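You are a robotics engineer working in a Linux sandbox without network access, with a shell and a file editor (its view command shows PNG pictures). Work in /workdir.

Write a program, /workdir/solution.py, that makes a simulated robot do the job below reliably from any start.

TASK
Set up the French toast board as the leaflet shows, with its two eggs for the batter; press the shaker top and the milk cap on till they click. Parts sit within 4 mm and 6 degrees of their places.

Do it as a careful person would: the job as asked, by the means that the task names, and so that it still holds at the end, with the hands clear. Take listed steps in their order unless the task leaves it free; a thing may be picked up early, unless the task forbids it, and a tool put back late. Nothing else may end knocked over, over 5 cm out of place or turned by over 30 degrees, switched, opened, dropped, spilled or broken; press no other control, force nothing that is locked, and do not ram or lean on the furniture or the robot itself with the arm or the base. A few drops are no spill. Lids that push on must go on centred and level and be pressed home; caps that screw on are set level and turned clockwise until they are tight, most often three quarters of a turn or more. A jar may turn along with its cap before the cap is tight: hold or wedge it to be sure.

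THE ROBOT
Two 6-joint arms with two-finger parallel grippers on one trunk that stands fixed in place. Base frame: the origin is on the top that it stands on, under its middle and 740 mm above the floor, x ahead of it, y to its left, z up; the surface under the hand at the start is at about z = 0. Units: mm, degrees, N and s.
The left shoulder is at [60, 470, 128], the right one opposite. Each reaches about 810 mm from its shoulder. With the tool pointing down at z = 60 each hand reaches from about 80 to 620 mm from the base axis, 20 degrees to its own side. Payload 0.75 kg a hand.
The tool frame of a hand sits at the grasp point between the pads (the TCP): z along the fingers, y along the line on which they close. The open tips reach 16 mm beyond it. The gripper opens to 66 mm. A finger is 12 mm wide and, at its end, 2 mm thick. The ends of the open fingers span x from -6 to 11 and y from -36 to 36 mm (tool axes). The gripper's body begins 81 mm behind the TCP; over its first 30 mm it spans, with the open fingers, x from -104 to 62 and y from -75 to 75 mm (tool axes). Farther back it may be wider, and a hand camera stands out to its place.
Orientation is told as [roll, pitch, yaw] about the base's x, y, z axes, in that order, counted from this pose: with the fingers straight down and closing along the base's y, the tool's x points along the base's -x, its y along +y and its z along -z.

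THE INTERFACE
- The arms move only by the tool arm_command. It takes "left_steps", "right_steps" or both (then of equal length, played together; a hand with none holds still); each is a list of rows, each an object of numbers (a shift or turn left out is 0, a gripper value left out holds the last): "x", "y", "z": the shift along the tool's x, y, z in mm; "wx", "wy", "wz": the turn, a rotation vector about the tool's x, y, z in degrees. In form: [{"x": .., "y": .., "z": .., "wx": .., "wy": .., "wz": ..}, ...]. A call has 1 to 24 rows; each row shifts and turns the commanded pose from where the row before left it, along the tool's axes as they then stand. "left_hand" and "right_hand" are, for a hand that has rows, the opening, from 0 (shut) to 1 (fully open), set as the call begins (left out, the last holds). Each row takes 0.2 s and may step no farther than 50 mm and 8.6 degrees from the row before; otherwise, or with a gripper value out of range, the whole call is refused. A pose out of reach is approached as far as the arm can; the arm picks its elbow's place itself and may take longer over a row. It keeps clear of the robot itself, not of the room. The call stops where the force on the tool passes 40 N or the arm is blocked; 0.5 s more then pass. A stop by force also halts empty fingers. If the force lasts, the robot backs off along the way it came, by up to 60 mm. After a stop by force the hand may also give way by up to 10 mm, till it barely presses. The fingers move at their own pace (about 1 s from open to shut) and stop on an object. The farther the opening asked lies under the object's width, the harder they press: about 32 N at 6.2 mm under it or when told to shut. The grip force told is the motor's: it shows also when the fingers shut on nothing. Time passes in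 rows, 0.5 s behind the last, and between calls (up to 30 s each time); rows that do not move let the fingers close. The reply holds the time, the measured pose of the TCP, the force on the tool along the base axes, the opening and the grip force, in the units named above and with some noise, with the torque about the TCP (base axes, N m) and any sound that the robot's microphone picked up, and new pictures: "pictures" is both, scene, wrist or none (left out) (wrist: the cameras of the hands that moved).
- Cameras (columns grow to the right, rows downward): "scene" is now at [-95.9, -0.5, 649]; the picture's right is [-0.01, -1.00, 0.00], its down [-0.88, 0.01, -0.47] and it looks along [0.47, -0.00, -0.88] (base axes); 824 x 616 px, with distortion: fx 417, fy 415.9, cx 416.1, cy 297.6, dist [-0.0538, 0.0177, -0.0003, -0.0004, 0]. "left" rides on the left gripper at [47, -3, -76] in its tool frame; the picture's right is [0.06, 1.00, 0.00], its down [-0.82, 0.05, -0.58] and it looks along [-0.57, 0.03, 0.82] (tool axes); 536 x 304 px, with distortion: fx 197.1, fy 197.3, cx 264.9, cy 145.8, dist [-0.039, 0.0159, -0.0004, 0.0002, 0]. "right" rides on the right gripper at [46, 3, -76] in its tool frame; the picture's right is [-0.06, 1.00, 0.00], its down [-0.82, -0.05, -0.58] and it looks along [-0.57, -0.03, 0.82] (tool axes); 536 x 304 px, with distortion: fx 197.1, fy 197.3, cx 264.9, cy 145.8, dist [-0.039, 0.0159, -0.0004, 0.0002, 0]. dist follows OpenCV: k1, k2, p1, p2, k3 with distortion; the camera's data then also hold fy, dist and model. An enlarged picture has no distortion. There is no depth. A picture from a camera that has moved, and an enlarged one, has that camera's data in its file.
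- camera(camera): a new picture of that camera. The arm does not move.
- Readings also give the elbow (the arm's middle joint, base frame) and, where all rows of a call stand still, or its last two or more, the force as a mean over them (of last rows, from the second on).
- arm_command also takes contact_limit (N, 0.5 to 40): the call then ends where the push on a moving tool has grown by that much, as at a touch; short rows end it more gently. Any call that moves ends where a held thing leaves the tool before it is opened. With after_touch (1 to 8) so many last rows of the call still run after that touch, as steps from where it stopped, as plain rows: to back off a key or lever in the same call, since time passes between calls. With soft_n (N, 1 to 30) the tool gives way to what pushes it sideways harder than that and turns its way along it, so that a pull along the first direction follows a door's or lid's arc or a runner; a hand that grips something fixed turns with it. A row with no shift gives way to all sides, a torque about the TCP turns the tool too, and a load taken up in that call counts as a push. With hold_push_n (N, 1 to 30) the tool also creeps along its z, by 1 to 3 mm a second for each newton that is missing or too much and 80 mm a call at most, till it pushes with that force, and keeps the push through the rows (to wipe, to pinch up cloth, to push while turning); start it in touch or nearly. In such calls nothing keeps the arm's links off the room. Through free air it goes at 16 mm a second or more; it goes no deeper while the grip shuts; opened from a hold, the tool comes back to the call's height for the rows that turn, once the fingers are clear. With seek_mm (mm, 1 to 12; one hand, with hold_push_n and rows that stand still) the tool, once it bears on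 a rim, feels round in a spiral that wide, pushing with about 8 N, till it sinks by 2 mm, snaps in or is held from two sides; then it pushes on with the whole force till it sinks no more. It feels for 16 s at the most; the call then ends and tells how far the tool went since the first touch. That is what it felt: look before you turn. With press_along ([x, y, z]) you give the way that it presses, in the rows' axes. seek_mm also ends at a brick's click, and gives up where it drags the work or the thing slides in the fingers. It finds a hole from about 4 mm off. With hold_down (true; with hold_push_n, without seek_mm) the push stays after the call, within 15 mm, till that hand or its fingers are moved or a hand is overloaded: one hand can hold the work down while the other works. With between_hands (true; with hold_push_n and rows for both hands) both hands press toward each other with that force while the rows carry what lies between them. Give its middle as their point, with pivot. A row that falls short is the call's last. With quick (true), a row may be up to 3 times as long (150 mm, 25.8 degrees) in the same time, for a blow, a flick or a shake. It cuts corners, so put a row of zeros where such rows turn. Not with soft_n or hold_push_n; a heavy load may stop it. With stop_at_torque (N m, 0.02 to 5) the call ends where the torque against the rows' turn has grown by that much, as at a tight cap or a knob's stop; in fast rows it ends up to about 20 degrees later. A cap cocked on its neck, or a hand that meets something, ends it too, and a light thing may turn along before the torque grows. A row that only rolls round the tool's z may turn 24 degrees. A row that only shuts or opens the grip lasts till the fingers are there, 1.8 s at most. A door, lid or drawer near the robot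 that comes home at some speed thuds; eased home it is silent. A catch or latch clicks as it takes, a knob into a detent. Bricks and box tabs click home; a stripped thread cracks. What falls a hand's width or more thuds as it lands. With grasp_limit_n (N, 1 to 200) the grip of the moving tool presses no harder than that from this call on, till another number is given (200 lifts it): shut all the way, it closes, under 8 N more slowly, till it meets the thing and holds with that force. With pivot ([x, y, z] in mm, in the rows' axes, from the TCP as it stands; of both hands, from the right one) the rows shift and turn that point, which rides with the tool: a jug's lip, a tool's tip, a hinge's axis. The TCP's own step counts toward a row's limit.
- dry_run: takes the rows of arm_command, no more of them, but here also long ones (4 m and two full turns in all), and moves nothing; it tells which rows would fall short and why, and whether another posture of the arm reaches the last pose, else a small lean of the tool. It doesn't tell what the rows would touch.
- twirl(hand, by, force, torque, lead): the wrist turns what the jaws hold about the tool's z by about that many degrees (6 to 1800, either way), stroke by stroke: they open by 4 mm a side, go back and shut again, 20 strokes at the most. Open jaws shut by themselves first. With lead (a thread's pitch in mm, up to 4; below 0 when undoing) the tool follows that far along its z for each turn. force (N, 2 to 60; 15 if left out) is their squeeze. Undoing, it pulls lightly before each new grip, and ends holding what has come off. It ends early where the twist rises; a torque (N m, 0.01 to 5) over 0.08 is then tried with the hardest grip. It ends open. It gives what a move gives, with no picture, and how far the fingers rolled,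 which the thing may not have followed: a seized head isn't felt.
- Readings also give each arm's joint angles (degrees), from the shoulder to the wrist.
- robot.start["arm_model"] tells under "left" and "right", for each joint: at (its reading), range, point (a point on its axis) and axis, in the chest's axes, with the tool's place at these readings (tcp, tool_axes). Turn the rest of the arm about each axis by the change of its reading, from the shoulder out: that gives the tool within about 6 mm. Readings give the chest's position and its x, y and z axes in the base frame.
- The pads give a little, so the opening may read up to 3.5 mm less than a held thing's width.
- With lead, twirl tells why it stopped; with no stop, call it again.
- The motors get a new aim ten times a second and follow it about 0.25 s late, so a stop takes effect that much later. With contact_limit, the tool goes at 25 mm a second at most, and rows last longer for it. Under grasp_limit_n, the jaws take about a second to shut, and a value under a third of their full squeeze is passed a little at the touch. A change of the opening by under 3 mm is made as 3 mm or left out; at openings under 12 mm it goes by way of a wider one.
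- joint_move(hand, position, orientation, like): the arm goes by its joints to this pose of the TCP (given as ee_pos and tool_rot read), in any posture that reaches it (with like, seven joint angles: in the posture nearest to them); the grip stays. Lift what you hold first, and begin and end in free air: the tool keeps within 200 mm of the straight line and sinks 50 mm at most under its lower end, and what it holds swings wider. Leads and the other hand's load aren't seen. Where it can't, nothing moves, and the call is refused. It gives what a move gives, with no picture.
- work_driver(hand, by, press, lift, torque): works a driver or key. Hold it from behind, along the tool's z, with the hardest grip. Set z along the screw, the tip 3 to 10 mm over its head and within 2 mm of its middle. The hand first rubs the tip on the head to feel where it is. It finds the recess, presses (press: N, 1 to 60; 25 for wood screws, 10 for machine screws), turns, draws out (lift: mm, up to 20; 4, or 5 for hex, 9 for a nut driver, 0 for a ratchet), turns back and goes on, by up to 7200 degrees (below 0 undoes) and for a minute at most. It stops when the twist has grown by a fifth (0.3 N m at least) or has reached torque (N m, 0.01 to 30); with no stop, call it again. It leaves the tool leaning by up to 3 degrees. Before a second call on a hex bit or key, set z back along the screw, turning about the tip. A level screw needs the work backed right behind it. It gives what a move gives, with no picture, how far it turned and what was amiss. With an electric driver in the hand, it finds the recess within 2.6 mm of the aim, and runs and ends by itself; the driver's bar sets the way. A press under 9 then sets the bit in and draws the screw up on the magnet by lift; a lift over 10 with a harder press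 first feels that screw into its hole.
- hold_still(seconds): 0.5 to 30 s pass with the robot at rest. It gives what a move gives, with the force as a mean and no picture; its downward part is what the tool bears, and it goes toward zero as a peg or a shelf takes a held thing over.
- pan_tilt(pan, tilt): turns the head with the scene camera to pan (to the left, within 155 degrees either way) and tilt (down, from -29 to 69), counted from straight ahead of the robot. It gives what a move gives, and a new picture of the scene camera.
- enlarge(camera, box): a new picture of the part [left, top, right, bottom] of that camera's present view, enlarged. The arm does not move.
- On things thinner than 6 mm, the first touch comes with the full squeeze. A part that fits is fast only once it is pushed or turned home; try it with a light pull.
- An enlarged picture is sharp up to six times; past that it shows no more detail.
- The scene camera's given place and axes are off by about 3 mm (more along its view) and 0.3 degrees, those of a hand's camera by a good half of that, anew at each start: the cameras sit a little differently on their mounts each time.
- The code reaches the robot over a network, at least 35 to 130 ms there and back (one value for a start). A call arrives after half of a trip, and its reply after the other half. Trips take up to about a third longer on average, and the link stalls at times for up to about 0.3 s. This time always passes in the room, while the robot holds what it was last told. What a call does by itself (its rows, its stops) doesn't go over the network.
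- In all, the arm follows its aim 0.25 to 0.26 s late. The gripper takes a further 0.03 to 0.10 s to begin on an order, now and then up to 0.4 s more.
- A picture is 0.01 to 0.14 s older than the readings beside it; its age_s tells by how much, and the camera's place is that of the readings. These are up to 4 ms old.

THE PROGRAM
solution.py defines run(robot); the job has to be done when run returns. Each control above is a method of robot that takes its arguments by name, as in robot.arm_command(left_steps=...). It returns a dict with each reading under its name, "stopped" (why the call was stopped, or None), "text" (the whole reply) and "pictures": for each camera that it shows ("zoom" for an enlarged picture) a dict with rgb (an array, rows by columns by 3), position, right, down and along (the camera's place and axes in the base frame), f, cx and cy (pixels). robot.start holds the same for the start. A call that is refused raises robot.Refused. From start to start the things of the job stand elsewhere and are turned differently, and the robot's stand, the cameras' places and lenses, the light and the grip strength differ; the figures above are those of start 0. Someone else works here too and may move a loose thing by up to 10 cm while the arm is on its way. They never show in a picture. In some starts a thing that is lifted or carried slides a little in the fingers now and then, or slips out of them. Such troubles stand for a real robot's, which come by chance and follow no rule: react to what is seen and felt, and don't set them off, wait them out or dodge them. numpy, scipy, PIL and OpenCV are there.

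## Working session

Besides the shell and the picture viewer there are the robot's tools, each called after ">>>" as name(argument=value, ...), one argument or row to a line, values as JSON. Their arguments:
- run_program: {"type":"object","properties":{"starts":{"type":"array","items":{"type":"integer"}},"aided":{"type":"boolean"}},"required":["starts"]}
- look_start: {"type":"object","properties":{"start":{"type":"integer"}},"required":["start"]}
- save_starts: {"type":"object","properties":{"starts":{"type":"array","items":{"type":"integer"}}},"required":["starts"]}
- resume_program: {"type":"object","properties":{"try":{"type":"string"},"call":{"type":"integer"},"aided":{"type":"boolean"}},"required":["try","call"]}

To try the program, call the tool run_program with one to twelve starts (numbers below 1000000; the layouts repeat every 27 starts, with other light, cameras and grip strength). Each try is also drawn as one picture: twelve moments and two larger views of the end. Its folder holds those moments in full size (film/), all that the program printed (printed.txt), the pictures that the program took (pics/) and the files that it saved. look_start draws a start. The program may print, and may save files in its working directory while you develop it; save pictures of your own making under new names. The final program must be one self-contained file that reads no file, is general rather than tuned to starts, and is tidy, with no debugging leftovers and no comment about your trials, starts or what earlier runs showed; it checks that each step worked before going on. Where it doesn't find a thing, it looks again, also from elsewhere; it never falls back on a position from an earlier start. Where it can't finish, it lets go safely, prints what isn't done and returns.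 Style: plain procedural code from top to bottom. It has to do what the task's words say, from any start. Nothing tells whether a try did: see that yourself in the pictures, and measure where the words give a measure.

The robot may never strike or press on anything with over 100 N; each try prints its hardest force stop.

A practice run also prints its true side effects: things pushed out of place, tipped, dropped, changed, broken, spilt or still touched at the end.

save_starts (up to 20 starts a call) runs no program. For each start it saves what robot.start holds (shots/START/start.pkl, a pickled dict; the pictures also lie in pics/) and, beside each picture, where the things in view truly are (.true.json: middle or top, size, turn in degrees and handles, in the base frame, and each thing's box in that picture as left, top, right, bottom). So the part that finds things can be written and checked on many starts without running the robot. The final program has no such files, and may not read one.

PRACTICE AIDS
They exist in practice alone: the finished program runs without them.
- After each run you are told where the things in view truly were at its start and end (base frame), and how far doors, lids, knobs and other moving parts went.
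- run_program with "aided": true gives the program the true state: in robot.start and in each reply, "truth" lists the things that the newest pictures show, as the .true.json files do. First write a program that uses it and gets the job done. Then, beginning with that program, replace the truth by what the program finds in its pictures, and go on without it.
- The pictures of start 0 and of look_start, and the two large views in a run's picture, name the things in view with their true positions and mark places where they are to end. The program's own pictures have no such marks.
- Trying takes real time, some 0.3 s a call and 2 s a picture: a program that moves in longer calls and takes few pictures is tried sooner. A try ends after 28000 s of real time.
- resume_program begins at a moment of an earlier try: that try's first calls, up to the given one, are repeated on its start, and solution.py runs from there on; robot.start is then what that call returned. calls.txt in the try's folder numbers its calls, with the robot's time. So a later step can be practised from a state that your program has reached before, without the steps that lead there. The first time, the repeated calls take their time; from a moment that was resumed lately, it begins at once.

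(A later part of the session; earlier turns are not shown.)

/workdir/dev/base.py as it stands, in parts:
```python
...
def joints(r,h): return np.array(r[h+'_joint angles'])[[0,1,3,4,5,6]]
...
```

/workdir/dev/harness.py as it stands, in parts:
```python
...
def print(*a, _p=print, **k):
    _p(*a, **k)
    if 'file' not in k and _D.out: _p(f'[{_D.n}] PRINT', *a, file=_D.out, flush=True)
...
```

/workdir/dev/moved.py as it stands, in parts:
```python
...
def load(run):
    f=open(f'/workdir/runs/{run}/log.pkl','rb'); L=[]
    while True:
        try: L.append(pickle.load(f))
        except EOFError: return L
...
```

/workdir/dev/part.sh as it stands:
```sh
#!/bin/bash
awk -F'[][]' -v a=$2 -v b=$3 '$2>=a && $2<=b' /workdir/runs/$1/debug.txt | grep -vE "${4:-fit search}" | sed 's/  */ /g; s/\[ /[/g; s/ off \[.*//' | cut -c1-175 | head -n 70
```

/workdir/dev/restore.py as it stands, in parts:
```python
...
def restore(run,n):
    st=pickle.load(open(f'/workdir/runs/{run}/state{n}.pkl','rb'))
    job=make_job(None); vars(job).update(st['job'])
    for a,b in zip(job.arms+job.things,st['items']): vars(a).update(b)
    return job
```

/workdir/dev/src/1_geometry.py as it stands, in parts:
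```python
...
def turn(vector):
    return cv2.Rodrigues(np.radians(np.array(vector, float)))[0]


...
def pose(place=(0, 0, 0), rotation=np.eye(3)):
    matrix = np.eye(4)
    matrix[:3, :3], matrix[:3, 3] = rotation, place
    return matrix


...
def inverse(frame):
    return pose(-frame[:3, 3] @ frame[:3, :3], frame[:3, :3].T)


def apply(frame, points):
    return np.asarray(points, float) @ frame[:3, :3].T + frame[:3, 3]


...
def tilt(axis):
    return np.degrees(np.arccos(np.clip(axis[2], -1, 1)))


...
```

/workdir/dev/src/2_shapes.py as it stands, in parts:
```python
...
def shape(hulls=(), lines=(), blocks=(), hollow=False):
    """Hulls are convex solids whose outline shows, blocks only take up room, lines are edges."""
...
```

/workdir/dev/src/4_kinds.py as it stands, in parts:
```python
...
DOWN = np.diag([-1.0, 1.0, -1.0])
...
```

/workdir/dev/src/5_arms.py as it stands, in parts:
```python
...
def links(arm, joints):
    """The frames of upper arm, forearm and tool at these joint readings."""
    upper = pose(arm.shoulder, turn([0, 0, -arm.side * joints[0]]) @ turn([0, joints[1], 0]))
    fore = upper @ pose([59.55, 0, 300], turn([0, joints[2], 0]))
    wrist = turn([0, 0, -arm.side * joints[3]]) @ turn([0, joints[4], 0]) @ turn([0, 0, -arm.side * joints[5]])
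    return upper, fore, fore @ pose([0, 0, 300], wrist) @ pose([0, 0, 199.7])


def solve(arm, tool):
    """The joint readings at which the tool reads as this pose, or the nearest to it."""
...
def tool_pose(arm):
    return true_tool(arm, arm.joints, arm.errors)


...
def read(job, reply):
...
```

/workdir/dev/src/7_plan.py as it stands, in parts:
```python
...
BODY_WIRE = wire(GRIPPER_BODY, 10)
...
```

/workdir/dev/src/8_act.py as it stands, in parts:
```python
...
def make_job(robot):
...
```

```bash
cd /workdir/dev; ./part.sh 022_start20 650 730 "fit search|cal " | head -60; ls ../runs/022_start20/o0{66,67,68,69,70,71,72}*
```

```text
[650] go 2 part-goal [0.7 0.2 2.5 -0. -0.1 -0.1] F [-2.7 8.2 15.4] gap 13.3
[651] go 1 part-goal [0.3 0.1 2.4 -0. -0. 0. ] F [-0.8 1.9 2.3] gap 13.3
[651] LOWER 2.3
[652] fingers (36.6,) gap 36.2 force 0.1
[653] go 6 miss [0. 2.1 -5.9 0.9 0.3 0. ] z 52.3 F [0.8 0.6 -1.7]
[654] go 4 miss [0.2 0.7 -1.2 -0.1 -0.1 -0.3] z 77.0 F [-0.4 -0.4 -2.4]
[658] fit measure fork 2 share 0.75/0.85 n 423 d [-0.2 -0.5 -2.5 -0.2 0.3 0.1] [305.2 79.7 6.9] yaw 30.2 tilt 89.7 | e-t [4.2 -0.5 0.4] yaw 90.0 tilt 90 z -3.0
[661] SURVEY boa 0.81 tra 0.88 tra 0.84 tub 0.97 tub 0.92 egg 0.98 egg 0.97 mil 0.83 cap 0.94 sha 0.65 top 0.84 van 0.59 for 0.86 tra 0.88 tra 0.84
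[661] SEAT fork [-181.4 241. -23.4 -0. -89.7 0.2] False False
[663] PLAN fork right gap 36.6 tilt 15 q [76. 52. 48. -14. 77. 78.] -> [16. 28. 112. 105. 58. 40.] 1.2s total 960s pics 186
[664] fingers (36.6,) gap 36.8 force 0.1
[668] fit spot fork 2 share 0.77/0.90 n 355 d [-0.2 -0. 0.3 0. -0. -0.1] [305. 79.7 7.3] yaw 30.6 tilt 89.7 | e-t [4. -0.4 0.7] yaw 90.0 tilt 90 z -3.0
[669] go 2 miss [0.3 0.1 -7.3 -0.4 0. 0. ] z 57.8 F [2.8 8.3 0.3]
[670] go 2 miss [0.6 -0.1 -1.1 -0. -0.3 -0.3] z 61.0 F [2.9 8.4 0.4]
[672] fit spot fork 1 share 0.79/0.87 n 78 d [0.1 0.1 0.2 -0. -0. -0.3] [305. 79.5 7.5] yaw 30.9 tilt 89.7 | e-t [4.1 -0.1 0.9] yaw 90.0 tilt 90 z -3.0
[673] go 11 miss [0.7 2. 11.4 0.9 -0.3 0.2] z 34.7 F [0.6 1. 0.9]
[675] fit spot fork 1 share 0.54/0.55 n 90 d [-2.4 0.1 -0.5 0. 0. 0.2] [302.7 79.8 7. ] yaw 30.8 tilt 89.7 | e-t [1.7 -0.2 0.4] yaw 90.0 tilt 90 z -3.0
[678] fit spot fork 2 share 0.68/0.71 n 342 d [0.4 0.2 -1.5 0. -0. 0.4] [305.5 80. 6.1] yaw 32.5 tilt 89.8 | e-t [4.5 -0.2 -0.6] yaw 90.0 tilt 90 z -3.0
[679] go 2 miss [0.4 0.2 1.6 0.2 -0. -0.2] z 20.3 F [-0.9 0.4 7.7]
[680] go 2 miss [0.4 0.3 1.6 0.3 -0. -0.1] z 20.3 F [-1.1 0.7 8.4]
[681] go 2 miss [0.5 0.2 1.7 -0. 0.2 0.1] z 20.4 F [-2.4 -7.2 4.2]
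[682] go 2 miss [0.3 0.4 1.6 0.1 -0.1 -0.2] z 20.3 F [-1.6 -0.2 8.3]
[683] go 2 miss [0.4 0.5 1.6 0.2 -0.2 -0.1] z 20.3 F [-0.5 0.4 11. ]
[684] go 2 miss [0.5 0.2 1.6 0.2 -0.2 0.1] z 20.3 F [-2. -4. 9.1]
[685] fingers (0, 200) gap 13.3 force 30.2
[686] go 3 part-goal [-183.1 237.4 -17.8 -80.6 -60.1 81.7] F [0.1 -2.5 -1.4] gap 13.3
[688] go 38 part-goal [1.7 2.9 64.7 0.4 -1.3 0.5] F [0.1 0.9 0.9] gap 13.3
[691] fit check_hold fork 2 share 0.73/0.80 n 404 d [0.8 -2. 1.7 0.3 -0.2 -1.7] [488.5 -161.9 94.5] yaw -106.3 tilt 1.4 | e-t [4.4 -0.4 1.4] yaw 61.0 tilt 1 z 93.0
[692] go 2 part-goal [-1.7 0.4 52.3 -0.1 0.7 -0.6] F [-3.2 -1.4 1.2] gap 13.3
[695] fit check_hold fork 2 share 0.68/0.74 n 401 d [-0.2 -0.8 -0. -0.9 0.1 -1.6] [485. -162.7 82.8] yaw -107.1 tilt 1.3 | e-t [4.1 0. 1.8] yaw 61.0 tilt 1 z 81.0
[696] go 2 part-goal [-2.8 -0.6 49.1 -0.1 0. 0.5] F [-2.1 0. 1. ] gap 13.3
[697] go 2 part-goal [-0.4 -0.1 45.5 0. -0. 0.3] F [-1.7 -1.6 1.5] gap 13.3
[698] go 2 part-goal [-0.7 0.5 42.9 0.1 0.1 0.4] F [-1.8 0.3 0.4] gap 13.3
[699] go 2 part-goal [0.7 0.2 42.7 0.1 -0. -0. ] F [0.1 -0.3 0.4] gap 13.3
[700] go 2 part-goal [1.4 0.1 42.2 0.1 -0.3 -0.1] F [0. -0.4 1.2] gap 13.3
[701] go 2 part-goal [0.5 -0.2 40.6 0.1 -0.3 -0.1] F [0.2 0.4 0.9] gap 13.3
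[702] go 2 part-goal [0.6 -0.4 37.3 -0. -0.3 -0.1] F [0.6 0.3 1.3] gap 13.3
[703] go 2 part-goal [0.2 -0. 32.2 0.2 0.2 -0.1] F [0.6 -1.3 1. ] gap 13.3
[704] go 2 part-goal [0.6 -0.2 29.8 0. -0.1 0. ] F [-2.5 -2.1 1.9] gap 13.3
[705] go 2 part-goal [1. -0.1 28.2 0.1 -0.2 -0.2] F [0.1 -0.5 1.7] gap 13.3
[706] go 2 part-goal [-0. -0.2 25.1 -0. 0.2 -0. ] F [0.4 0.2 0.9] gap 13.3
[707] go 2 part-goal [0.2 -0. 22.7 0. 0.1 -0.2] F [1. -0.4 2.4] gap 13.3
[708] go 2 part-goal [-0.2 -0.1 18.6 -0.2 -0. 0.1] F [0.3 1.1 1.1] gap 13.3
[709] go 2 part-goal [0.3 -0.1 14.9 -0.2 -0.1 0. ] F [1.1 0. 1.2] gap 13.3
[710] go 2 part-goal [-0.2 0. 11.5 -0.2 0.1 0.1] F [-0.4 0.8 0.5] gap 13.3
[711] go 2 part-goal [-0.3 0.1 8.4 0. 0.4 -0. ] F [-0.5 1. 0.7] gap 13.3
[712] go 2 part-goal [0.1 0.2 5.2 -0. 0.3 -0.1] F [0.3 0. 1.1] gap 13.3
[713] go 2 part-goal [0.8 -0.2 2.8 -0.1 -0.5 0.2] F [-0.5 0. 1.7] gap 13.3
[714] go 2 part-goal [1. -0.4 1.2 0.2 -0.2 -0.3] F [-1.2 -0.3 2.2] gap 13.3
[715] go 2 part-goal [0.5 -0.1 1.2 0.4 -0.2 -0.1] F [-3.7 -2.3 4.9] gap 13.3
[716] go 2 part-goal [0.5 0.1 1.1 0.5 -0.2 0.1] F [-3.6 -3.7 5.6] gap 13.3
[717] go 1 part-goal [0.4 0.1 1.1 0.5 -0.1 -0. ] F [2. 0.4 1.3] gap 13.3
[717] LOWER 1.0
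[718] fingers (36.6,) gap 36.5 force 0.0
[719] go 6 miss [-3.5 7.6 -0.4 0.5 -0.1 1.1] z 95.3 F [3.2 3.6 -0.1]
[720] go 6 miss [2.1 -6.9 -4.2 -0.5 0.6 -0.8] z 131.5 F [-0.2 0. -2.8]
[724] fit measure fork 2 share 0.84/0.87 n 330 d [0.1 1.7 0.4 0.9 -0.2 -1.6] [487.3 -158.8 31.8] yaw -106.7 tilt 1.4 | e-t [4.8 0.1 1.8] yaw 63.0 tilt 0 z 30.0
[728] fit recheck tray 1 share 0.86/0.86 n 349 d [-6.8 -22.8 0. 0. 0. -2.1] [407.6 -443.5 0. ] yaw 80.1 tilt 0.2 | e-t [8.6 -2.5 0. ] yaw -100.0 tilt 0 z 0.0
[728] fit recheck tray 1 share 0.86/0.86 n 349 d [-0. -0. -0. 0. 0. -0.] [407.6 -443.6 0. ] yaw 80.1 tilt 0.2 | e-t [8.6 -2.6 0. ] yaw -100.0 tilt 0 z 0.0
[728] SURVEY boa 0.79 tra 0.32 tra 0.88 tra 0.83 tub 0.97 tub 0.92 egg 0.98 egg 0.97 mil 0.83 cap 0.94 sha 0.63 top 0.85 van 0.61 for 0.72 tra 0.88 tra 0.83
../runs/022_start20/o0667_cal.jpg
../runs/022_start20/o0668_fit.jpg
../runs/022_start20/o0672_cal.jpg
../runs/022_start20/o0672_fit.jpg
../runs/022_start20/o0675_cal.jpg
../runs/022_start20/o0675_fit.jpg
../runs/022_start20/o0677_cal.jpg
../runs/022_start20/o0678_fit.jpg
../runs/022_start20/o0690_cal.jpg
../runs/022_start20/o0691_fit.jpg
../runs/022_start20/o0694_cal.jpg
../runs/022_start20/o0695_fit.jpg
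../runs/022_start20/o0722_cal.jpg
../runs/022_start20/o0724_fit.jpg
../runs/022_start20/o0728_fit.jpgls: cannot access '../runs/022_start20/o068*': No such file or directory
ls: cannot access '../runs/022_start20/o070*': No such file or directory
ls: cannot access '../runs/022_start20/o071*': No such file or directory
```

```bash
cd /workdir/dev; cat restore.py | head -40; sed -n 1,60p replay.py; ls ../runs/022_start20/pics | tail -22 | tr '\n' ' '
```

```text
exec(open('/workdir/dev/replay.py').read())
def restore(run,n):
    st=pickle.load(open(f'/workdir/runs/{run}/state{n}.pkl','rb'))
    job=make_job(None); vars(job).update(st['job'])
    for a,b in zip(job.arms+job.things,st['items']): vars(a).update(b)
    return job
import sys,pickle,json,glob,time,os
sys.path.insert(0,'/workdir/dev')
from parts1 import true_pose
exec(''.join(open(f).read() for f in sorted(glob.glob('/workdir/dev/src/[1-8]_*.py'))))
np.set_printoptions(linewidth=200, suppress=True, precision=2)
def load(run):
    f=open(f'/workdir/runs/{run}/log.pkl','rb'); L={}
    while True:
        try: n,name,kw,r=pickle.load(f); L[n]=(name,kw,r)
        except EOFError: return L
def view_of(run,L,n,corr=np.eye(4)):
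    p=dict(L[n][2]['pictures']['zoom']); p['rgb']=cv2.imread(sorted(glob.glob(f'/workdir/runs/{run}/pics/*_zoom.png'),key=lambda f:int(f.split('/')[-1].split('_')[0]))[sum(L[k][0]=='enlarge' for k in L if k<n)])[...,::-1]
    return make_view(p,corr)
def draw(v,P,col=(0,255,255),im=None):
    im=np.clip(v.image-25,0,255).astype(np.uint8)[...,::-1].copy() if im is None else im
    for a,b in project(v,np.array(P,float)): cv2.circle(im,(int(a*16),int(b*16)),14,col,-1,cv2.LINE_AA,4)
    return im
784_zoom.json 784_zoom.png 785_zoom.json 785_zoom.png 795_zoom.json 795_zoom.png 798_zoom.json 798_zoom.png 800_zoom.json 800_zoom.png 801_zoom.json 801_zoom.png 814_zoom.json 814_zoom.png 816_zoom.json 816_zoom.png 817_zoom.json 817_zoom.png 818_zoom.json 818_zoom.png 819_zoom.json 819_zoom.png 
```

```bash
cd /workdir/dev; cat > t.py <<'EOF'
exec(open('/workdir/dev/restore.py').read())
run='022_start20'; L=load(run); job=restore(run,728); j0=restore(run,661)
arm=job.arms[1]
tray=[t for t in j0.trays if t.pose[1,3]<0][0]
for n in range(704,722):
    r=L[n][2]
    if 'right_ee_pos' not in r: continue
    read(job,r); T=tool_pose(arm); P=apply(T,BODY_WIRE); k=P[:,2].argmin()
    print(n,L[n][0],T[:3,3].round(),T[:3,0].round(2),T[:3,2].round(2),'low',P[k].round(),apply(inverse(tray.pose),P[k]).round(),BODY_WIRE[k].round(), r['right_wrist_force'], r['right_wrist_torque'])
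EOF
python t.py; rm -f a.png; python - <<'EOF'
import cv2,numpy as np
ims=[cv2.imread(f'/workdir/runs/022_start20/{f}') for f in ('o0695_fit.jpg','o0722_cal.jpg')]
w=max(i.shape[1] for i in ims)
cv2.imwrite('/workdir/dev/a.png',np.vstack([np.pad(i,((0,0),(0,w-i.shape[1]),(0,0))) for i in ims]))
EOF
```

```text
704 arm_command [ 484. -173.  115.] [0.05 0.25 0.97] [ 0.2   0.95 -0.25] low [ 485. -280.   35.] [149. -50.  35.] [-104.   23.  -81.] [-2.5, -2.1, 1.9] [-0.08, 0.1, 0.06]
705 arm_command [ 484. -173.  113.] [0.05 0.24 0.97] [ 0.2   0.95 -0.25] low [ 440. -270.   33.] [153.  -5.  33.] [-104.  -23.  -81.] [0.1, -0.5, 1.7] [-0.07, 0.09, 0.05]
706 arm_command [ 483. -173.  110.] [0.06 0.25 0.97] [ 0.2   0.95 -0.25] low [ 484. -280.   30.] [149. -50.  31.] [-104.   23.  -81.] [0.4, 0.2, 0.9] [0.01, 0.02, 0.08]
707 arm_command [ 483. -173.  108.] [0.06 0.24 0.97] [ 0.2   0.95 -0.25] low [ 484. -280.   27.] [149. -49.  28.] [-104.   23.  -81.] [1.0, -0.4, 2.4] [-0.02, 0.04, 0.05]
708 arm_command [ 483. -173.  104.] [0.05 0.25 0.97] [ 0.2   0.95 -0.25] low [ 484. -280.   24.] [149. -50.  24.] [-104.   23.  -81.] [0.3, 1.1, 1.1] [-0.02, 0.06, 0.02]
709 arm_command [ 483. -172.  100.] [0.05 0.25 0.97] [ 0.2   0.95 -0.25] low [ 439. -270.   20.] [152.  -4.  21.] [-104.  -23.  -81.] [1.1, 0.0, 1.2] [-0.07, -0.01, 0.0]
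710 arm_command [ 483. -172.   97.] [0.05 0.25 0.97] [ 0.2   0.95 -0.25] low [ 484. -280.   17.] [149. -50.  17.] [-104.   23.  -81.] [-0.4, 0.8, 0.5] [-0.07, 0.01, -0.03]
711 arm_command [ 483. -172.   94.] [0.06 0.25 0.97] [ 0.2   0.95 -0.25] low [ 484. -279.   13.] [149. -49.  14.] [-104.   23.  -81.] [-0.5, 1.0, 0.7] [-0.1, 0.05, -0.01]
712 arm_command [ 484. -172.   90.] [0.06 0.25 0.97] [ 0.2   0.95 -0.25] low [ 484. -279.   10.] [149. -49.  11.] [-104.   23.  -81.] [0.3, 0.0, 1.1] [-0.08, 0.01, -0.01]
713 arm_command [ 484. -173.   88.] [0.05 0.25 0.97] [ 0.2   0.95 -0.25] low [ 440. -270.    7.] [152.  -5.   8.] [-104.  -23.  -81.] [-0.5, 0.0, 1.7] [-0.08, 0.04, 0.0]
714 arm_command [ 484. -173.   86.] [0.05 0.24 0.97] [ 0.2   0.95 -0.25] low [ 484. -280.    6.] [149. -50.   6.] [-104.   23.  -81.] [-1.2, -0.3, 2.2] [-0.05, 0.05, 0.03]
715 arm_command [ 484. -173.   86.] [0.05 0.24 0.97] [ 0.2   0.95 -0.24] low [ 484. -279.    5.] [149. -50.   6.] [-104.   23.  -81.] [-3.7, -2.3, 4.9] [-0.15, 0.09, 0.01]
716 arm_command [ 484. -173.   86.] [0.05 0.24 0.97] [ 0.2   0.95 -0.24] low [ 485. -279.    5.] [150. -50.   6.] [-104.   23.  -81.] [-3.6, -3.7, 5.6] [-0.17, 0.09, -0.01]
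717 arm_command [ 484. -173.   86.] [0.05 0.24 0.97] [ 0.2   0.95 -0.24] low [ 484. -279.    5.] [150. -50.   6.] [-104.   23.  -81.] [2.0, 0.4, 1.3] [0.1, -0.09, 0.02]
718 arm_command [ 483. -173.   86.] [0.05 0.24 0.97] [ 0.2   0.95 -0.25] low [ 484. -279.    5.] [150. -50.   5.] [-104.   23.  -81.] [2.8, 0.0, -0.6] [0.03, -0.02, 0.08]
719 arm_command [ 472. -203.   95.] [0.05 0.23 0.97] [ 0.18  0.95 -0.24] low [ 475. -309.   13.] [119. -45.  14.] [-104.   23.  -81.] [3.2, 3.6, -0.1] [0.08, -0.05, -0.04]
720 arm_command [ 478. -218.  131.] [0.07 0.25 0.97] [ 0.21  0.94 -0.26] low [ 476. -325.   51.] [103. -48.  52.] [-104.   23.  -81.] [-0.2, 0.0, -2.8] [0.05, -0.04, 0.05]
721 hold_still [ 477. -218.  132.] [0.07 0.25 0.97] [ 0.21  0.94 -0.26] low [ 476. -325.   52.] [103. -47.  53.] [-104.   23.  -81.] [1.0, 0.3, -1.2] [0.02, -0.02, 0.05]
```

View /workdir/dev/a.png

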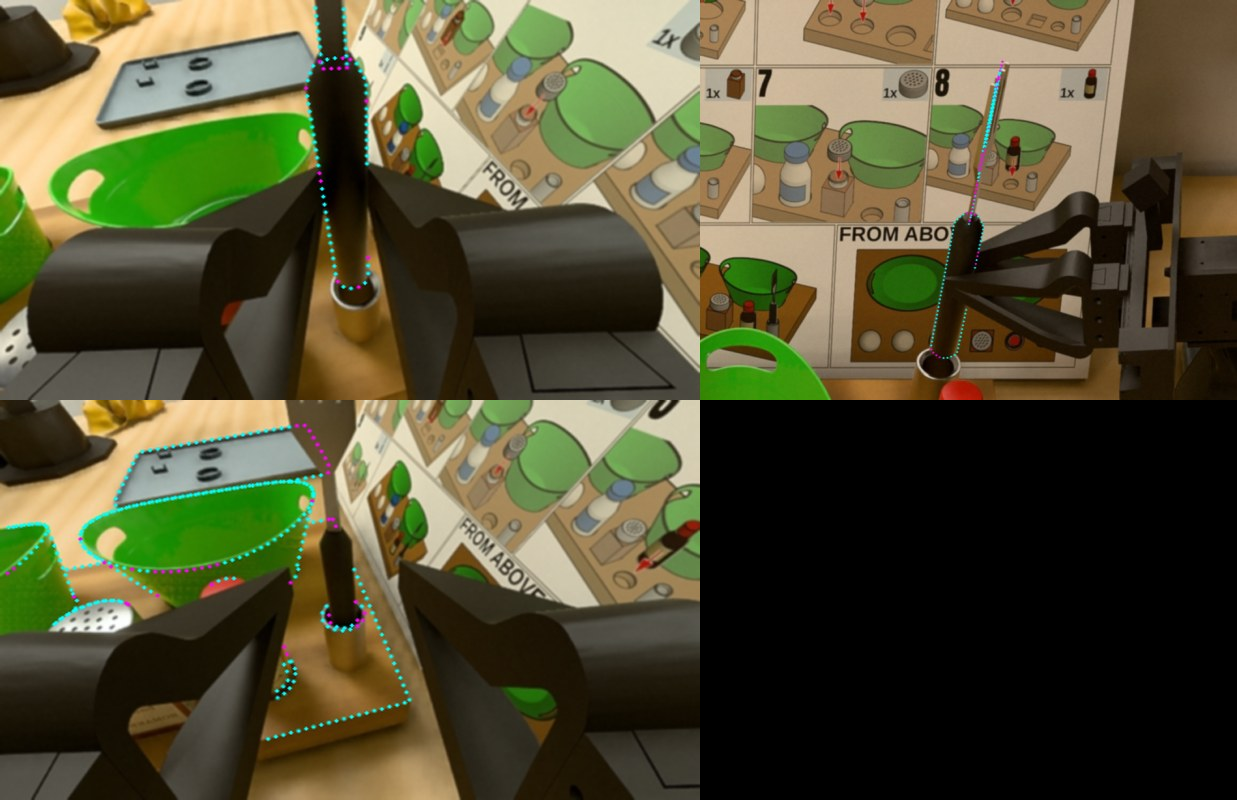

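```bash
cd /workdir/dev; ./part.sh 022_start13 310 407 "fit search|cal " | head -70
```

```text
[310] fingers (57,) gap 57.0 force 0.0
[311] go 6 miss [-4. 0.9 -8.9 -0.5 0.6 0.4] z 154.4 F [0.8 1.5 -1. ]
[312] go 4 miss [1.6 1.5 3.2 0.4 -0.1 -0.2] z 186.4 F [-0.2 0.4 -1.8]
[316] fit measure milk 2 share 0.80/0.76 n 317 d [-0.6 -0.3 0.4 -0.6 0.5 0.2] [295.7 118.5 15.2] yaw 89.6 tilt 0.5 | e-t [-3.9 0.8 -0.8] yaw -91.0 tilt 0 z 16.0
[319] SURVEY boa 0.84 tra 0.83 tra 0.85 tub 0.90 tub 0.89 egg 0.86 egg 0.92 mil 0.73 cap 0.89 sha 0.87 top 0.78 van 0.73 for 0.83 tra 0.83 tra 0.85
[319] SEAT milk [0.7 -1.3 -0.8 0.4 -0.6 -179.5] True False
[321] PLAN cap right gap 63 tilt 32 q [64. 22. 108. -16. 78. -31.] -> [74. 44. 46. -20. 69. -132.] 1.1s total 523s pics 101
[322] fingers (63,) gap 63.0 force 0.1
[326] fit spot cap 2 share 0.29/0.31 n 85 d [-2.1 1.2 0.4 -0. -0. 0. ] [246. -212.8 4.9] yaw -0.5 tilt 0.0 | e-t [-60. 60.2 1.1] yaw -45.0 tilt 0 z 4.0
[326] PRINT Setback: the cap is not where it was
[327] fingers (63,) gap 63.0 force 0.1
[328] go 6 miss [1.2 -0.8 -0.9 -0.3 -0.1 0.1] z 102.1 F [-1.1 -1.2 -1.8]
[329] go 4 miss [-0.2 0.5 -3.2 -0.5 0.2 -0.2] z 119.9 F [-0.3 0.3 -1.5]
[336] SURVEY boa 0.84 tra 0.83 tra 0.85 tub 0.90 tub 0.89 egg 0.86 egg 0.92 mil 0.73 cap 0.00 sha 0.87 top 0.78 van 0.73 for 0.82 tra 0.83 tra 0.85
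[338] PLAN cap right gap 63 tilt 32 q [57. 7. 132. -40. 50. 119.] -> [71. 39. 54. -12. 60. 31.] 1.7s total 543s pics 108
[339] fingers (63,) gap 63.0 force 0.0
[343] fit spot cap 2 share 0.98/0.97 n 143 d [-0.9 0.5 1.3 -0.2 -0. 0. ] [301.6 -272.5 6.3] yaw 0.2 tilt 0.2 | e-t [-4.4 0.5 2.5] yaw -45.0 tilt 0 z 4.0
[344] go 4 miss [-0.8 1.4 -1.4 0.3 -0.1 0.1] z 70.7 F [0.5 -0.1 1.3]
[345] go 2 miss [-0. 0.3 0.7 0.1 -0.2 0.4] z 69.8 F [0.4 0.5 1.2]
[347] fit spot cap 1 share 0.97/0.95 n 104 d [0.4 -0.2 -0.8 0. 0. -0.1] [302. -272.7 5.4] yaw 0.1 tilt 0.2 | e-t [-4. 0.3 1.6] yaw -45.0 tilt 0 z 4.0
[348] go 12 miss [0.9 -1. 1.2 -0.3 0.3 -0. ] z 30.4 F [0.2 0.3 1.6]
[350] fit spot cap 1 share 0.98/0.97 n 108 d [-0.1 0.2 -0.2 0. -0. -0. ] [301.9 -272.5 5.2] yaw 0.1 tilt 0.1 | e-t [-4.1 0.5 1.4] yaw -45.0 tilt 0 z 4.0
[351] go 2 miss [0.9 -0.7 -1.1 0. 0.2 -0.3] z 24.9 F [-1.1 -0.8 2.3]
[352] go 2 miss [-0. -1. -0.6 0. -0.3 -0. ] z 25.3 F [3. 2.5 -1.6]
[353] go 2 miss [0.2 -0. 0.4 -0.1 -0.2 0.1] z 26.3 F [-1. -1.1 -0.2]
[354] fingers (0, 200) gap 39.9 force 33.2
[355] go 3 part-goal [4.2 -392.4 -93.1 -0.4 -0.4 -74.3] F [0.4 -0.2 -2.2] gap 39.9
[357] go 25 part-goal [0.1 -0.4 26. -0.4 0.5 -0.2] F [-2.1 -5.9 -2. ] gap 39.9
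[360] fit check_hold cap 2 share 0.94/0.91 n 97 d [1. 2.3 -0.6 -0.2 -0.4 -0. ] [297.3 121.6 141.9] yaw 74.4 tilt 1.0 | e-t [-4.7 0.7 1.1] yaw 29.0 tilt 1 z 141.0
[361] go 2 part-goal [-0.1 1.4 13.2 -0.6 0.1 0.2] F [2.4 6.6 0.6] gap 39.9
[362] go 2 part-goal [-0.4 0.2 21.4 0. 0. 0.2] F [2.6 6.6 -0.1] gap 39.9
[365] fit check_hold cap 2 share 0.94/0.93 n 96 d [0.2 0.4 0.1 0.1 -0.1 -0. ] [296.3 119.2 138.1] yaw 74.8 tilt 0.4 | e-t [-3.7 1.2 0.3] yaw 30.0 tilt 1 z 137.0
[366] go 2 part-goal [1. -0. 20.6 0.2 -0.2 -0.4] F [1.9 7. -0.1] gap 39.9
[367] go 2 part-goal [0. -1.5 16.9 -0.4 0.1 -0.1] F [-0.2 1.7 0.5] gap 39.9
[368] go 2 part-goal [0.9 -0.5 17.7 0. -0.1 -0.2] F [0. 0. -0.4] gap 39.9
[369] go 2 part-goal [-0.4 1.3 15.6 0.5 0.1 0.1] F [1.4 3.1 1.5] gap 39.9
[370] go 2 part-goal [0.8 -0.2 15.2 -0. -0.3 0. ] F [-0.2 0.1 -1.5] gap 39.9
[371] go 2 part-goal [1.2 0.7 16. 0.2 -0.3 -0.2] F [0.3 0.8 0.9] gap 39.9
[372] go 1 part-goal [0.5 -0.1 15.8 0.1 -0.1 -0.2] F [-1. -0.5 -2.2] gap 39.9
[372] LOWER 16.0
[373] go 2 part-goal [0.6 -0.8 19.9 -0.1 -0.2 -0. ] F [-0.2 -2.5 -2.2] gap 39.9
[376] fit check_hold cap 2 share 0.92/0.89 n 97 d [-0.3 -0.4 -0.1 0.2 0.1 0. ] [296.6 118.1 136.8] yaw 74.5 tilt 0.3 | e-t [-4.3 1.1 1. ] yaw 29.0 tilt 1 z 136.0
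[377] go 2 part-goal [-0.1 1.5 23.7 0.7 -0.1 -0. ] F [-0.4 -2.6 0. ] gap 39.9
[378] go 2 part-goal [-1. 0.7 25.6 0.4 0.1 0.1] F [-1.7 -1.1 0.9] gap 39.9
[379] go 2 part-goal [0.1 -0.8 25.7 -0. -0.2 0. ] F [-1. -1.9 -0.1] gap 39.9
[380] go 2 part-goal [0.5 1.5 26.3 0.3 -0.3 0. ] F [0.8 1.5 1.4] gap 39.9
[381] go 1 part-goal [-0.1 0.3 31. 0.1 -0. 0. ] F [0.1 -1.2 -2.2] gap 39.9
[381] LOWER 26.3
[382] go 2 part-goal [-0.2 1.8 29.4 0.5 0.1 0.1] F [2.4 4.8 1.1] gap 39.9
[383] go 2 part-goal [0.2 0.6 20.7 0.1 -0.2 0.2] F [0.7 3.8 -0.2] gap 39.9
[386] fit check_hold cap 2 share 0.95/0.93 n 95 d [0. 0.5 0.2 -0.2 -0. 0. ] [296.9 119.6 137. ] yaw 74.7 tilt 0.4 | e-t [-4. 1.6 0.2] yaw 30.0 tilt 1 z 136.0
[387] go 2 part-goal [1.4 -0.7 12. -0.3 0.1 -0.4] F [1.4 6.6 0.7] gap 39.9
[388] go 2 part-goal [1.1 -0.6 9.3 -0. -0.1 -0. ] F [1.6 5.2 0.9] gap 39.9
[389] go 2 part-goal [0.7 -0.4 8.8 0.1 0.1 -0.1] F [0.4 2.1 2. ] gap 39.9
[390] go 2 part-goal [0.2 0.5 8.1 0.4 -0.1 -0.1] F [0.9 3.4 6.7] gap 39.9
[391] go 2 part-goal [-0.7 0. 4.7 0.1 0. 0.1] F [1.7 2.1 1. ] gap 39.9
[392] go 2 part-goal [-0.8 -0.3 3.4 0.1 0. 0.1] F [0.2 1.5 1.1] gap 39.9
[393] go 2 part-goal [-0.2 0.8 2.4 0.4 -0.1 0. ] F [0.1 2.4 3.4] gap 39.9
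[394] go 2 part-goal [0.2 0.5 2.3 0.3 -0.3 0.1] F [0.6 2.8 3.8] gap 39.9
[395] go 2 part-goal [0.2 0.3 2.3 0.2 -0.3 0.1] F [-0.8 0.4 4.2] gap 39.9
[396] go 2 part-goal [0.2 0. 2.3 0.1 -0.2 0.1] F [-0.6 -1.6 4.1] gap 39.9
[397] go 1 part-goal [0.2 0.3 2.4 0.2 -0.1 0.1] F [0.2 3. 3. ] gap 39.9
[397] LOWER 2.3
[398] fingers (63,) gap 62.9 force 0.0
[399] go 6 miss [1.7 -1.1 -6. -0.6 0.2 -0.3] z 169.1 F [1.6 6. 1.3]
[400] go 4 miss [-0.8 -0.7 -0.5 -0.3 -0.1 -0.1] z 194.5 F [1. -0.3 -2.2]
[404] fit measure cap 2 share 0.99/0.98 n 235 d [-0.9 -0.6 -0.1 -0.4 -0. 0.1] [295.8 118.6 118.8] yaw 74.8 tilt 0.5 | e-t [-4.2 0.6 1. ] yaw 30.0 tilt 0 z 118.0
[407] SURVEY boa 0.83 tra 0.83 tra 0.85 tub 0.90 tub 0.89 egg 0.86 egg 0.92 mil 0.77 cap 0.95 sha 0.87 top 0.77 van 0.73 for 0.83 tra 0.83 tra 0.85
[407] SEAT cap [-0.4 0.7 2.3 -0.2 0.2 -14.8] True False
```

```bash
cd /workdir/dev; ./part.sh 022_start13 641 692 "fit search| go " | head -40; grep -n -B6 -A8 "no way there" ../runs/022_start18/debug.txt | sed 's/  */ /g' | cut -c1-170 | head -30
```

```text
[641] PLAN fork left gap 36.6 tilt 38 q [29. -0. 144. -36. 67. 136.] -> [81. 38. 74. -61. 59. -89.] 1.8s total 966s pics 176
[642] fingers (36.6,) gap 37.0 force 0.0
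[645] cal left share 0.98 n 82 d [-1.2 -0.4 -0.5 -0.1 0.1 0.1]
[646] fit spot fork 2 share 0.85/0.84 n 354 d [0.9 1.4 -1.9 -0. 0.2 0. ] [238.9 548.7 15.9] yaw 0.6 tilt 89.9 | e-t [-3.2 2.7 -2. ] yaw 179.0 tilt 90 z 9.0
[650] cal left share 0.98 n 74 d [-0.2 -0. 0.1 -0. -0. 0. ]
[650] fit spot fork 1 share 0.89/0.89 n 52 d [0.3 0.2 0.7 -0. -0. -0.2] [239.4 548.9 16.6] yaw 0.5 tilt 89.9 | e-t [-3. 2.9 -1.3] yaw 179.0 tilt 90 z 9.0
[653] cal left share 1.00 n 14 d [-0. -0. -0.1 -0. -0. 0. ]
[653] fit spot fork 1 share 0.72/0.74 n 93 d [-0.2 -2.2 0.8 0.1 -0. -0.5] [239.5 546.7 17.5] yaw -1.2 tilt 90.0 | e-t [-3.6 0.7 -0.6] yaw 179.0 tilt 90 z 9.0
[655] fingers (0, 200) gap 13.4 force 32.7
[662] cal left share 0.63 n 332 d [0.1 -1.6 0.5 -0.1 0. -0.2]
[663] fit check_hold fork 2 share 0.45/0.48 n 248 d [-0.5 0.7 -1.9 0.6 -1.1 -0.4] [295.1 -73.7 81.9] yaw 163.7 tilt 1.4 | e-t [-3.7 2.2 1.8] yaw -17.0 tilt 1 z 79.0
[663] fit check_hold fork 2 share 0.40/0.51 n 158 d [-8.3 4.3 -5. -2.6 -5.4 2. ] [290.7 -72.6 79. ] yaw 166.2 tilt 6.1 | e-t [-14.8 8.2 -1.5] yaw -17.0 tilt 1 z 79.0
[663] fit check_hold fork 2 share 0.41/0.47 n 138 d [-1.6 1.2 -1. -2.5 0.5 -0.3] [288.6 -73.4 78.1] yaw 166.1 tilt 7.0 | e-t [-16. 11.2 -2.6] yaw -17.0 tilt 1 z 79.0
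[663] PRINT Setback: the fork is not in the hand as it should be
[678] LOWER -0.8
[679] fingers (36.6,) gap 36.5 force 0.1
[683] cal left share 1.00 n 63 d [-0.4 0.1 0.1 0. 0. 0. ]
[685] fit measure fork 2 share 0.82/0.79 n 400 d [0.6 1.2 -0.2 -0.6 0.9 1.1] [238.1 548.3 16.3] yaw 2.2 tilt 89.8 | e-t [-3.2 2.3 -1.3] yaw -180.0 tilt 90 z 9.0
[688] SURVEY boa 0.81 tra 0.83 tra 0.85 tub 0.90 tub 0.88 egg 0.86 egg 0.92 mil 0.81 cap 0.95 sha 0.81 top 0.85 van 0.77 for 0.84 tra 0.83 tra 0.85
[689] unreachable left [238. 484. 24.] [35. -4. 151. -43. 61. -26.]
[691] PLAN fork left gap 36.6 tilt 38 q [29. 1. 143. -35. 67. -45.] -> [81. 38. 73. -60. 59. 90.] 1.3s total 1051s pics 187
[692] fingers (36.6,) gap 36.5 force 0.0
574-[685] go 1 part-goal [-0.1 0.5 0.3 0.1 -0. 0. ] F [-0.7 0.2 -2.4] gap 20.9
575-[685] LOWER 0.1
576-[686] fingers (44,) gap 43.8 force 0.0
577-[687] go 6 miss [ 2.1 -0.8 -7.3 -0.8 0. 0.1] z 120.9 F [ 1.3 4.5 -0.6]
578-[688] go 4 miss [-0.7 -0.4 -2.1 -0.1 -0. 0. ] z 146.1 F [ 0.9 -0.1 -2.1]
579-[690] cal right share 0.79 n 319 d [-0. 0.2 0.4 0.1 0.2 -0.1] off [ 0.8 0.3 -0.8 -2.5 -0.9 -1.5]
580:[691] PRINT Setback: it found no way there; nothing moved
581-[692] go 6 miss [ 1.6 0.9 2.8 0.4 0.2 -0.1] z 173.5 F [1.2 5.5 0.7]
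582-[693] go 3 miss [-2.1 -0.7 -2.2 -0.1 -0.1 -0.2] z 188.4 F [ 0.1 -0.1 -1.7]
583-[695] cal right share 0.83 n 239 d [ 0.2 0.1 -0. -0. -0. -0. ] off [ 0.8 0.2 -0.7 -2.4 -0.9 -1.5]
584-[697] fit measure vanilla 2 share 0.85/0.88 n 208 d [ 0.6 -1.3 -0.4 -0.5 0.1 -2.2] [269.5 211.2 16. ] yaw 94.1 tilt 0.4 | e-t [-3.4 1.5 -0.5] yaw -85.0 tilt 0 z 16.0
585-[700] SURVEY boa 0.81 tra 0.89 tra 0.91 tub 0.95 tub 0.97 egg 0.78 egg 0.72 mil 0.79 cap 0.93 sha 0.79 top 0.79 van 0.71 for 0.84 tra 0.89 tra 0.91
586-[700] SEAT vanilla [-1.6 -0.2 -0. 0.1 0.4 -2.1] True False
587-[701] unreachable left [221. 491. 26.] [ 29. -3. 149. -30. 63. -38.]
588-[702] unreachable left [221. 492. 28.] [ 33. 1. 148. -33. 66. 148.]
```

```bash
cd /workdir/dev; cat jointlog.py | head -30; cat > t.py <<'EOF'
exec(open('/workdir/dev/restore.py').read())
run='022_start13'; L=load(run); job=restore(run,336)
arm=job.arms[1]
tool=None
for n in range(337,400):
    name,kw,r=L[n]
    if 'right_ee_pos' not in r: continue
    q0=arm.joints.copy(); read(job,r)
    if name=='joint_move':
        tool=pose(kw['position'],Rotation.from_euler('xyz',kw['orientation'],degrees=True).as_matrix()@DOWN)
    if name=='arm_command':
        for row in kw['right_steps']:
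            tool=tool@pose([row.get(k,0) for k in 'xyz'],turn([row.get(k,0) for k in ('wx','wy','wz')]))
        aim=solve(arm,tool)
        if n>355: print(n,'aim',aim[:3].round(2),'q',arm.joints[:3].round(2),'dq',(arm.joints-q0)[[0,1,2,4]].round(2),'aim-q',(aim-arm.joints)[[0,1,2,4]].round(2),round(r['right_ee_pos'][2],1), round(r['time'],1))
EOF
python t.py
```

```text
from base import *
def qmeas(r,h):
    return ik(h,read_pose(r,h))
def track(L,h):
    C=None; out=[]
    for n,name,kw,r in L:
        if name=='joint_move' and kw['hand']==h: C=pose(kw['position'],rpy2R(kw['orientation']))
        elif name=='arm_command' and kw.get(h+'_steps'):
            for w in kw[h+'_steps']: C=C@pose([w.get(k,0) for k in 'xyz'],turn([w.get(k,0) for k in ('wx','wy','wz')]))
        elif name!='hold_still' or C is None: continue
        out.append((n,name,r['time'],ik(h,C),qmeas(r,h),np.array(r[h+'_wrist_force']),np.array(r[h+'_wrist_torque'])))
    return out
if __name__=='__main__':
    L=load('/workdir/runs/007_start6'); o=track(L,'right')
    k=[i for i,x in enumerate(o) if x[1]=='arm_command'][0]-2
    for x in o[k:k+31]: print(x[0],x[1][:4],'cmd',x[3]-o[k][3],'meas',x[4]-o[k][3],'err',x[4]-x[3])
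    print(L[-1][3]['text'][-500:])
    print([r['text'][:200] for n,name,kw,r in L if r['stopped']], [r['stopped'] for n,name,kw,r in L if r['stopped']], L[-1][3].keys())Traceback (most recent call last):
  File "/workdir/dev/t.py", line 13, in <module>
    tool=tool@pose([row.get(k,0) for k in 'xyz'],turn([row.get(k,0) for k in ('wx','wy','wz')]))
         ~~~~^~~~~~~~~~~~~~~~~~~~~~~~~~~~~~~~~~~~~~~~~~~~~~~~~~~~~~~~~~~~~~~~~~~~~~~~~~~~~~~~~~~
ValueError: matmul: Input operand 0 does not have enough dimensions (has 0, gufunc core with signature (n?,k),(k,m?)->(n?,m?) requires 1)
```

```bash
cd /workdir/dev; sed -i "s/if name=='arm_command':/if name=='arm_command' and tool is not None:/" t.py; python t.py
```

```text
356 aim [70.73 27.74 68.05] q [71.14 27.99 69.32] dq [ 13.55  24.47 -62.     6.55] aim-q [-0.4  -0.25 -1.27  0.01] 151.7 433.1
357 aim [70.44 39.01 46.96] q [70.74 39.62 47.88] dq [ -0.4   11.63 -21.43   5.73] aim-q [-0.3  -0.6  -0.93 -0.32] 159.6 435.1
361 aim [70.4  36.83 50.98] q [70.73 39.04 51.27] dq [-0.   -0.72  3.66 -3.  ] aim-q [-0.33 -2.2  -0.29 -0.21] 147.5 437.9
362 aim [70.36 35.95 51.44] q [70.69 38.08 51.59] dq [-0.03 -0.95  0.32  0.02] aim-q [-0.33 -2.13 -0.15 -0.32] 155.6 438.9
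366 aim [70.36 35.91 51.92] q [70.68 37.98 52.02] dq [-0.01 -0.08  0.42 -0.41] aim-q [-0.33 -2.07 -0.1  -0.3 ] 154.7 441.7
367 aim [70.36 36.68 52.17] q [70.67 38.06 52.35] dq [-0.02  0.09  0.33  0.18] aim-q [-0.31 -1.38 -0.18 -0.68] 151.1 442.9
368 aim [70.37 36.7  52.83] q [70.64 38.03 52.39] dq [-0.03 -0.03  0.04 -0.42] aim-q [-0.27 -1.34  0.44 -1.12] 151.9 443.9
369 aim [70.77 36.72 52.98] q [70.67 38.   52.94] dq [ 0.03 -0.04  0.55 -0.92] aim-q [ 0.1  -1.28  0.05 -0.37] 149.8 444.9
370 aim [70.78 36.77 53.33] q [70.69 38.04 52.89] dq [ 0.02  0.05 -0.05  0.38] aim-q [ 0.09 -1.27  0.44 -0.92] 149.3 446.0
371 aim [70.78 36.8  53.58] q [70.69 38.11 52.69] dq [ 0.    0.06 -0.19 -0.08] aim-q [ 0.09 -1.31  0.89 -1.08] 150.1 447.1
372 aim [70.74 35.97 51.89] q [70.7  38.01 52.85] dq [ 0.02 -0.1   0.15  0.12] aim-q [ 0.04 -2.04 -0.96 -0.09] 149.9 447.9
373 aim [70.74 36.68 50.75] q [70.68 37.95 52.13] dq [-0.02 -0.06 -0.72  0.88] aim-q [ 0.06 -1.26 -1.38  0.14] 154.0 448.9
377 aim [70.76 36.99 51.21] q [70.72 38.03 51.41] dq [ 0.02  0.06 -0.61 -0.01] aim-q [ 0.05 -1.03 -0.2  -0.22] 157.8 451.7
378 aim [70.76 37.11 50.87] q [70.71 37.98 51.01] dq [-0.01 -0.04 -0.4   0.66] aim-q [ 0.05 -0.87 -0.14 -0.35] 159.8 452.8
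379 aim [70.75 37.25 50.68] q [70.72 37.99 50.93] dq [ 0.01  0.01 -0.08  0.41] aim-q [ 0.03 -0.74 -0.25 -0.51] 159.8 453.9
380 aim [70.74 37.38 50.7 ] q [70.74 38.35 50.3 ] dq [ 0.02  0.35 -0.64 -0.06] aim-q [ 0.   -0.96  0.4  -0.58] 160.4 454.9
381 aim [70.38 36.3  48.88] q [70.71 38.27 49.45] dq [-0.03 -0.08 -0.85  1.15] aim-q [-0.33 -1.97 -0.56 -0.54] 165.1 455.8
382 aim [70.38 36.28 50.3 ] q [70.69 38.31 49.74] dq [-0.02  0.04  0.3  -0.66] aim-q [-0.31 -2.03  0.56 -0.84] 163.6 456.8
383 aim [70.39 36.23 52.07] q [70.7  38.22 51.52] dq [ 0.01 -0.08  1.78 -1.39] aim-q [-0.3  -2.    0.55 -0.64] 154.8 457.9
387 aim [70.37 35.93 53.14] q [70.58 38.25 52.98] dq [-0.12  0.06  1.41 -1.13] aim-q [-0.21 -2.32  0.16 -0.37] 146.4 460.7
388 aim [70.8  35.83 54.45] q [70.57 37.93 54.18] dq [-0.01 -0.32  1.2  -1.21] aim-q [ 0.23 -2.1   0.27 -0.49] 143.6 461.7
389 aim [70.85 36.61 54.88] q [70.57 37.89 54.36] dq [ 0.   -0.05  0.19 -0.2 ] aim-q [ 0.28 -1.27  0.52 -0.76] 143.1 462.8
390 aim [70.9  36.69 55.08] q [70.68 37.82 54.72] dq [ 0.11 -0.07  0.36 -0.55] aim-q [ 0.22 -1.13  0.35 -0.42] 142.4 463.8
391 aim [70.9  36.81 55.16] q [70.72 37.93 55.07] dq [ 0.04  0.11  0.34 -0.14] aim-q [ 0.18 -1.13  0.09 -0.29] 139.0 464.9
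392 aim [70.5  36.91 55.57] q [70.72 37.87 55.43] dq [-0.   -0.07  0.37 -0.29] aim-q [-0.22 -0.95  0.14 -0.46] 137.7 465.9
393 aim [70.48 37.05 55.73] q [70.7  37.91 55.65] dq [-0.01  0.04  0.22 -0.58] aim-q [-0.22 -0.86  0.08 -0.14] 136.7 467.0
394 aim [70.47 37.17 55.84] q [70.7  37.85 55.8 ] dq [-0.   -0.06  0.15 -0.11] aim-q [-0.23 -0.68  0.04 -0.04] 136.6 468.0
395 aim [70.46 37.32 55.8 ] q [70.71 37.91 55.66] dq [ 0.01  0.06 -0.14  0.22] aim-q [-0.25 -0.59  0.14 -0.15] 136.6 469.1
396 aim [70.44 37.43 55.82] q [70.69 37.93 55.6 ] dq [-0.02  0.02 -0.06  0.13] aim-q [-0.25 -0.5   0.23 -0.27] 136.6 470.1
397 aim [70.48 37.02 54.86] q [70.66 37.96 55.52] dq [-0.02  0.03 -0.07 -0.02] aim-q [-0.18 -0.94 -0.66  0.14] 136.7 471.0
398 aim [70.48 37.02 54.86] q [70.66 37.92 55.47] dq [-0.   -0.03 -0.05  0.09] aim-q [-0.18 -0.91 -0.61  0.05] 137.3 473.9
399 aim [71.88 30.83 58.41] q [71.53 33.06 58.43] dq [ 0.87 -4.87  2.96  2.75] aim-q [ 0.35 -2.22 -0.02 -0.29] 165.1 475.8
```

```bash
cd /workdir/dev; cat > fric.py <<'EOF'
exec(open('/workdir/dev/restore.py').read())
rows=[]
for ri,run in enumerate(sorted(os.path.basename(p) for p in glob.glob('/workdir/runs/02[02]_*'))):
    L=load(run); job=make_job(None); read(job,L[0][2]); tools={}
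    for n in sorted(L):
        name,kw,r=L[n]
        if 'right_ee_pos' not in r: continue
        q0={a.name:a.joints.copy() for a in job.arms}; read(job,r)
        for ai,arm in enumerate(job.arms):
            if r.get('stopped'): tools[arm.name]=None; continue
            if name=='joint_move' and kw['hand']==arm.name:
                tools[arm.name]=pose(kw['position'],Rotation.from_euler('xyz',kw['orientation'],degrees=True).as_matrix()@DOWN)
            if name=='arm_command' and kw.get(arm.name+'_steps') and tools.get(arm.name) is not None:
                aims=[solve(arm,tools[arm.name])]
                for row in kw[arm.name+'_steps']:
                    tools[arm.name]=tools[arm.name]@pose([row.get(k,0) for k in 'xyz'],turn([row.get(k,0) for k in ('wx','wy','wz')])); aims.append(solve(arm,tools[arm.name]))
                aims=np.array(aims); d=np.diff(aims,axis=0); mono=(d>=-1e-3).all(0)|(d<=1e-3).all(0)
                rows.append((ri,ai,n,arm.joints.copy(),aims[-1]-arm.joints,arm.joints-q0[arm.name],mono,len(aims)-1,arm.gap,r[arm.name+'_grasp_force'],r[arm.name+'_wrist_force'][2]))
pickle.dump(rows,open('fric.pkl','wb')); print(len(rows))
EOF
python fric.py; cat > t.py <<'EOF'
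exec(open('/workdir/dev/restore.py').read())
import matplotlib; matplotlib.use('Agg'); import matplotlib.pyplot as plt
rows=pickle.load(open('fric.pkl','rb')); job=make_job(None)
fig,ax=plt.subplots(2,3,figsize=(15,9))
for j in range(6):
    X=[]
    for ri,ai,n,q,e,dq,mono,k,gap,gf,fz in rows:
        if abs(dq[j])>0.3 and mono[j] and fz<3:
            arm=job.arms[ai]; up,fo,to=links(arm,q); sh=arm.shoulder
            rad=lambda p:np.hypot(*(p-sh)[:2])
            el=fo[:3,3]; wr=apply(fo,[0,0,300]); com=apply(to,[0,0,-120])
            x=[rad(com),rad(com)+0.5*rad(wr),rad(com)-rad(el),tilt(-to[:3,2]),rad(com)-rad(wr),0][j]
            X.append((x,e[j],np.sign(dq[j]),ri,k))
    X=np.array(X); ax.flat[j].scatter(X[:,0]+(j==5)*X[:,3],X[:,1],c=np.where(X[:,2]>0,'r','b'),s=np.where(X[:,4]==2,6,2)); ax.flat[j].set_ylim(-3,2); ax.flat[j].grid(); ax.flat[j].set_title(str(j))
plt.tight_layout(); plt.savefig('a.png',dpi=80)
EOF
rm -f a.png; python t.py
```

```text
4847Traceback (most recent call last):
  File "/workdir/dev/t.py", line 2, in <module>
    import matplotlib; matplotlib.use('Agg'); import matplotlib.pyplot as plt
    ^^^^^^^^^^^^^^^^^
ModuleNotFoundError: No module named 'matplotlib'
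```

View /workdir/dev/a.png

```text
The path /workdir/dev/a.png does not exist. Please provide a valid path.
```

```bash
cd /workdir/dev; cat > scat.py <<'EOF'
import cv2, numpy as np
def scat(x,y,col,title='',ylim=None,size=(420,340)):
    im=np.full((size[1],size[0],3),255,np.uint8); x0,x1=np.min(x),np.max(x)+1e-6; y0,y1=ylim or (np.min(y),np.max(y))
    f=lambda a,b:(int(35+(a-x0)/(x1-x0)*(size[0]-45)),int(size[1]-20-(b-y0)/(y1-y0)*(size[1]-35)))
    for b in np.linspace(y0,y1,11): cv2.line(im,f(x0,b),f(x1,b),(220,220,220)); cv2.putText(im,f'{b:.1f}',(0,f(x0,b)[1]+4),0,0.35,(0,0,0))
    for a in np.linspace(x0,x1,6): cv2.putText(im,f'{a:.0f}',(f(a,y0)[0]-12,size[1]-4),0,0.35,(0,0,0))
    for a,b,c in zip(x,y,col): cv2.circle(im,f(a,b),1,c,-1)
    cv2.putText(im,title,(50,12),0,0.45,(0,0,0)); return im
EOF
cat > t.py <<'EOF'
exec(open('/workdir/dev/restore.py').read())
from scat import scat
rows=pickle.load(open('fric.pkl','rb')); job=make_job(None); ims=[]
for j in range(6):
    X=[]
    for ri,ai,n,q,e,dq,mono,k,gap,gf,fz in rows:
        if abs(dq[j])>0.3 and mono[j] and fz<3:
            arm=job.arms[ai]; up,fo,to=links(arm,q); sh=arm.shoulder
            rad=lambda p:np.hypot(*(p-sh)[:2])
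            el=fo[:3,3]; wr=apply(fo,[0,0,300]); com=apply(to,[0,0,-120])
            x=[rad(com),rad(com)+0.5*rad(wr),rad(com)-rad(el),tilt(-to[:3,2]),rad(com)-rad(wr),0][j]
            X.append((x,e[j],np.sign(dq[j]),ri,k))
    X=np.array(X); ims.append(scat(X[:,0]+(j==5)*X[:,3],X[:,1],[((0,0,255) if k==2 else (0,160,255)) if s>0 else ((255,0,0) if k==2 else (255,200,0)) for s,k in X[:,[2,4]]],str(j),(-3,2)))
cv2.imwrite('a.png',np.vstack([np.hstack(ims[:3]),np.hstack(ims[3:])]))
EOF
rm -f a.png; python t.py
```

```text
(no output)
```

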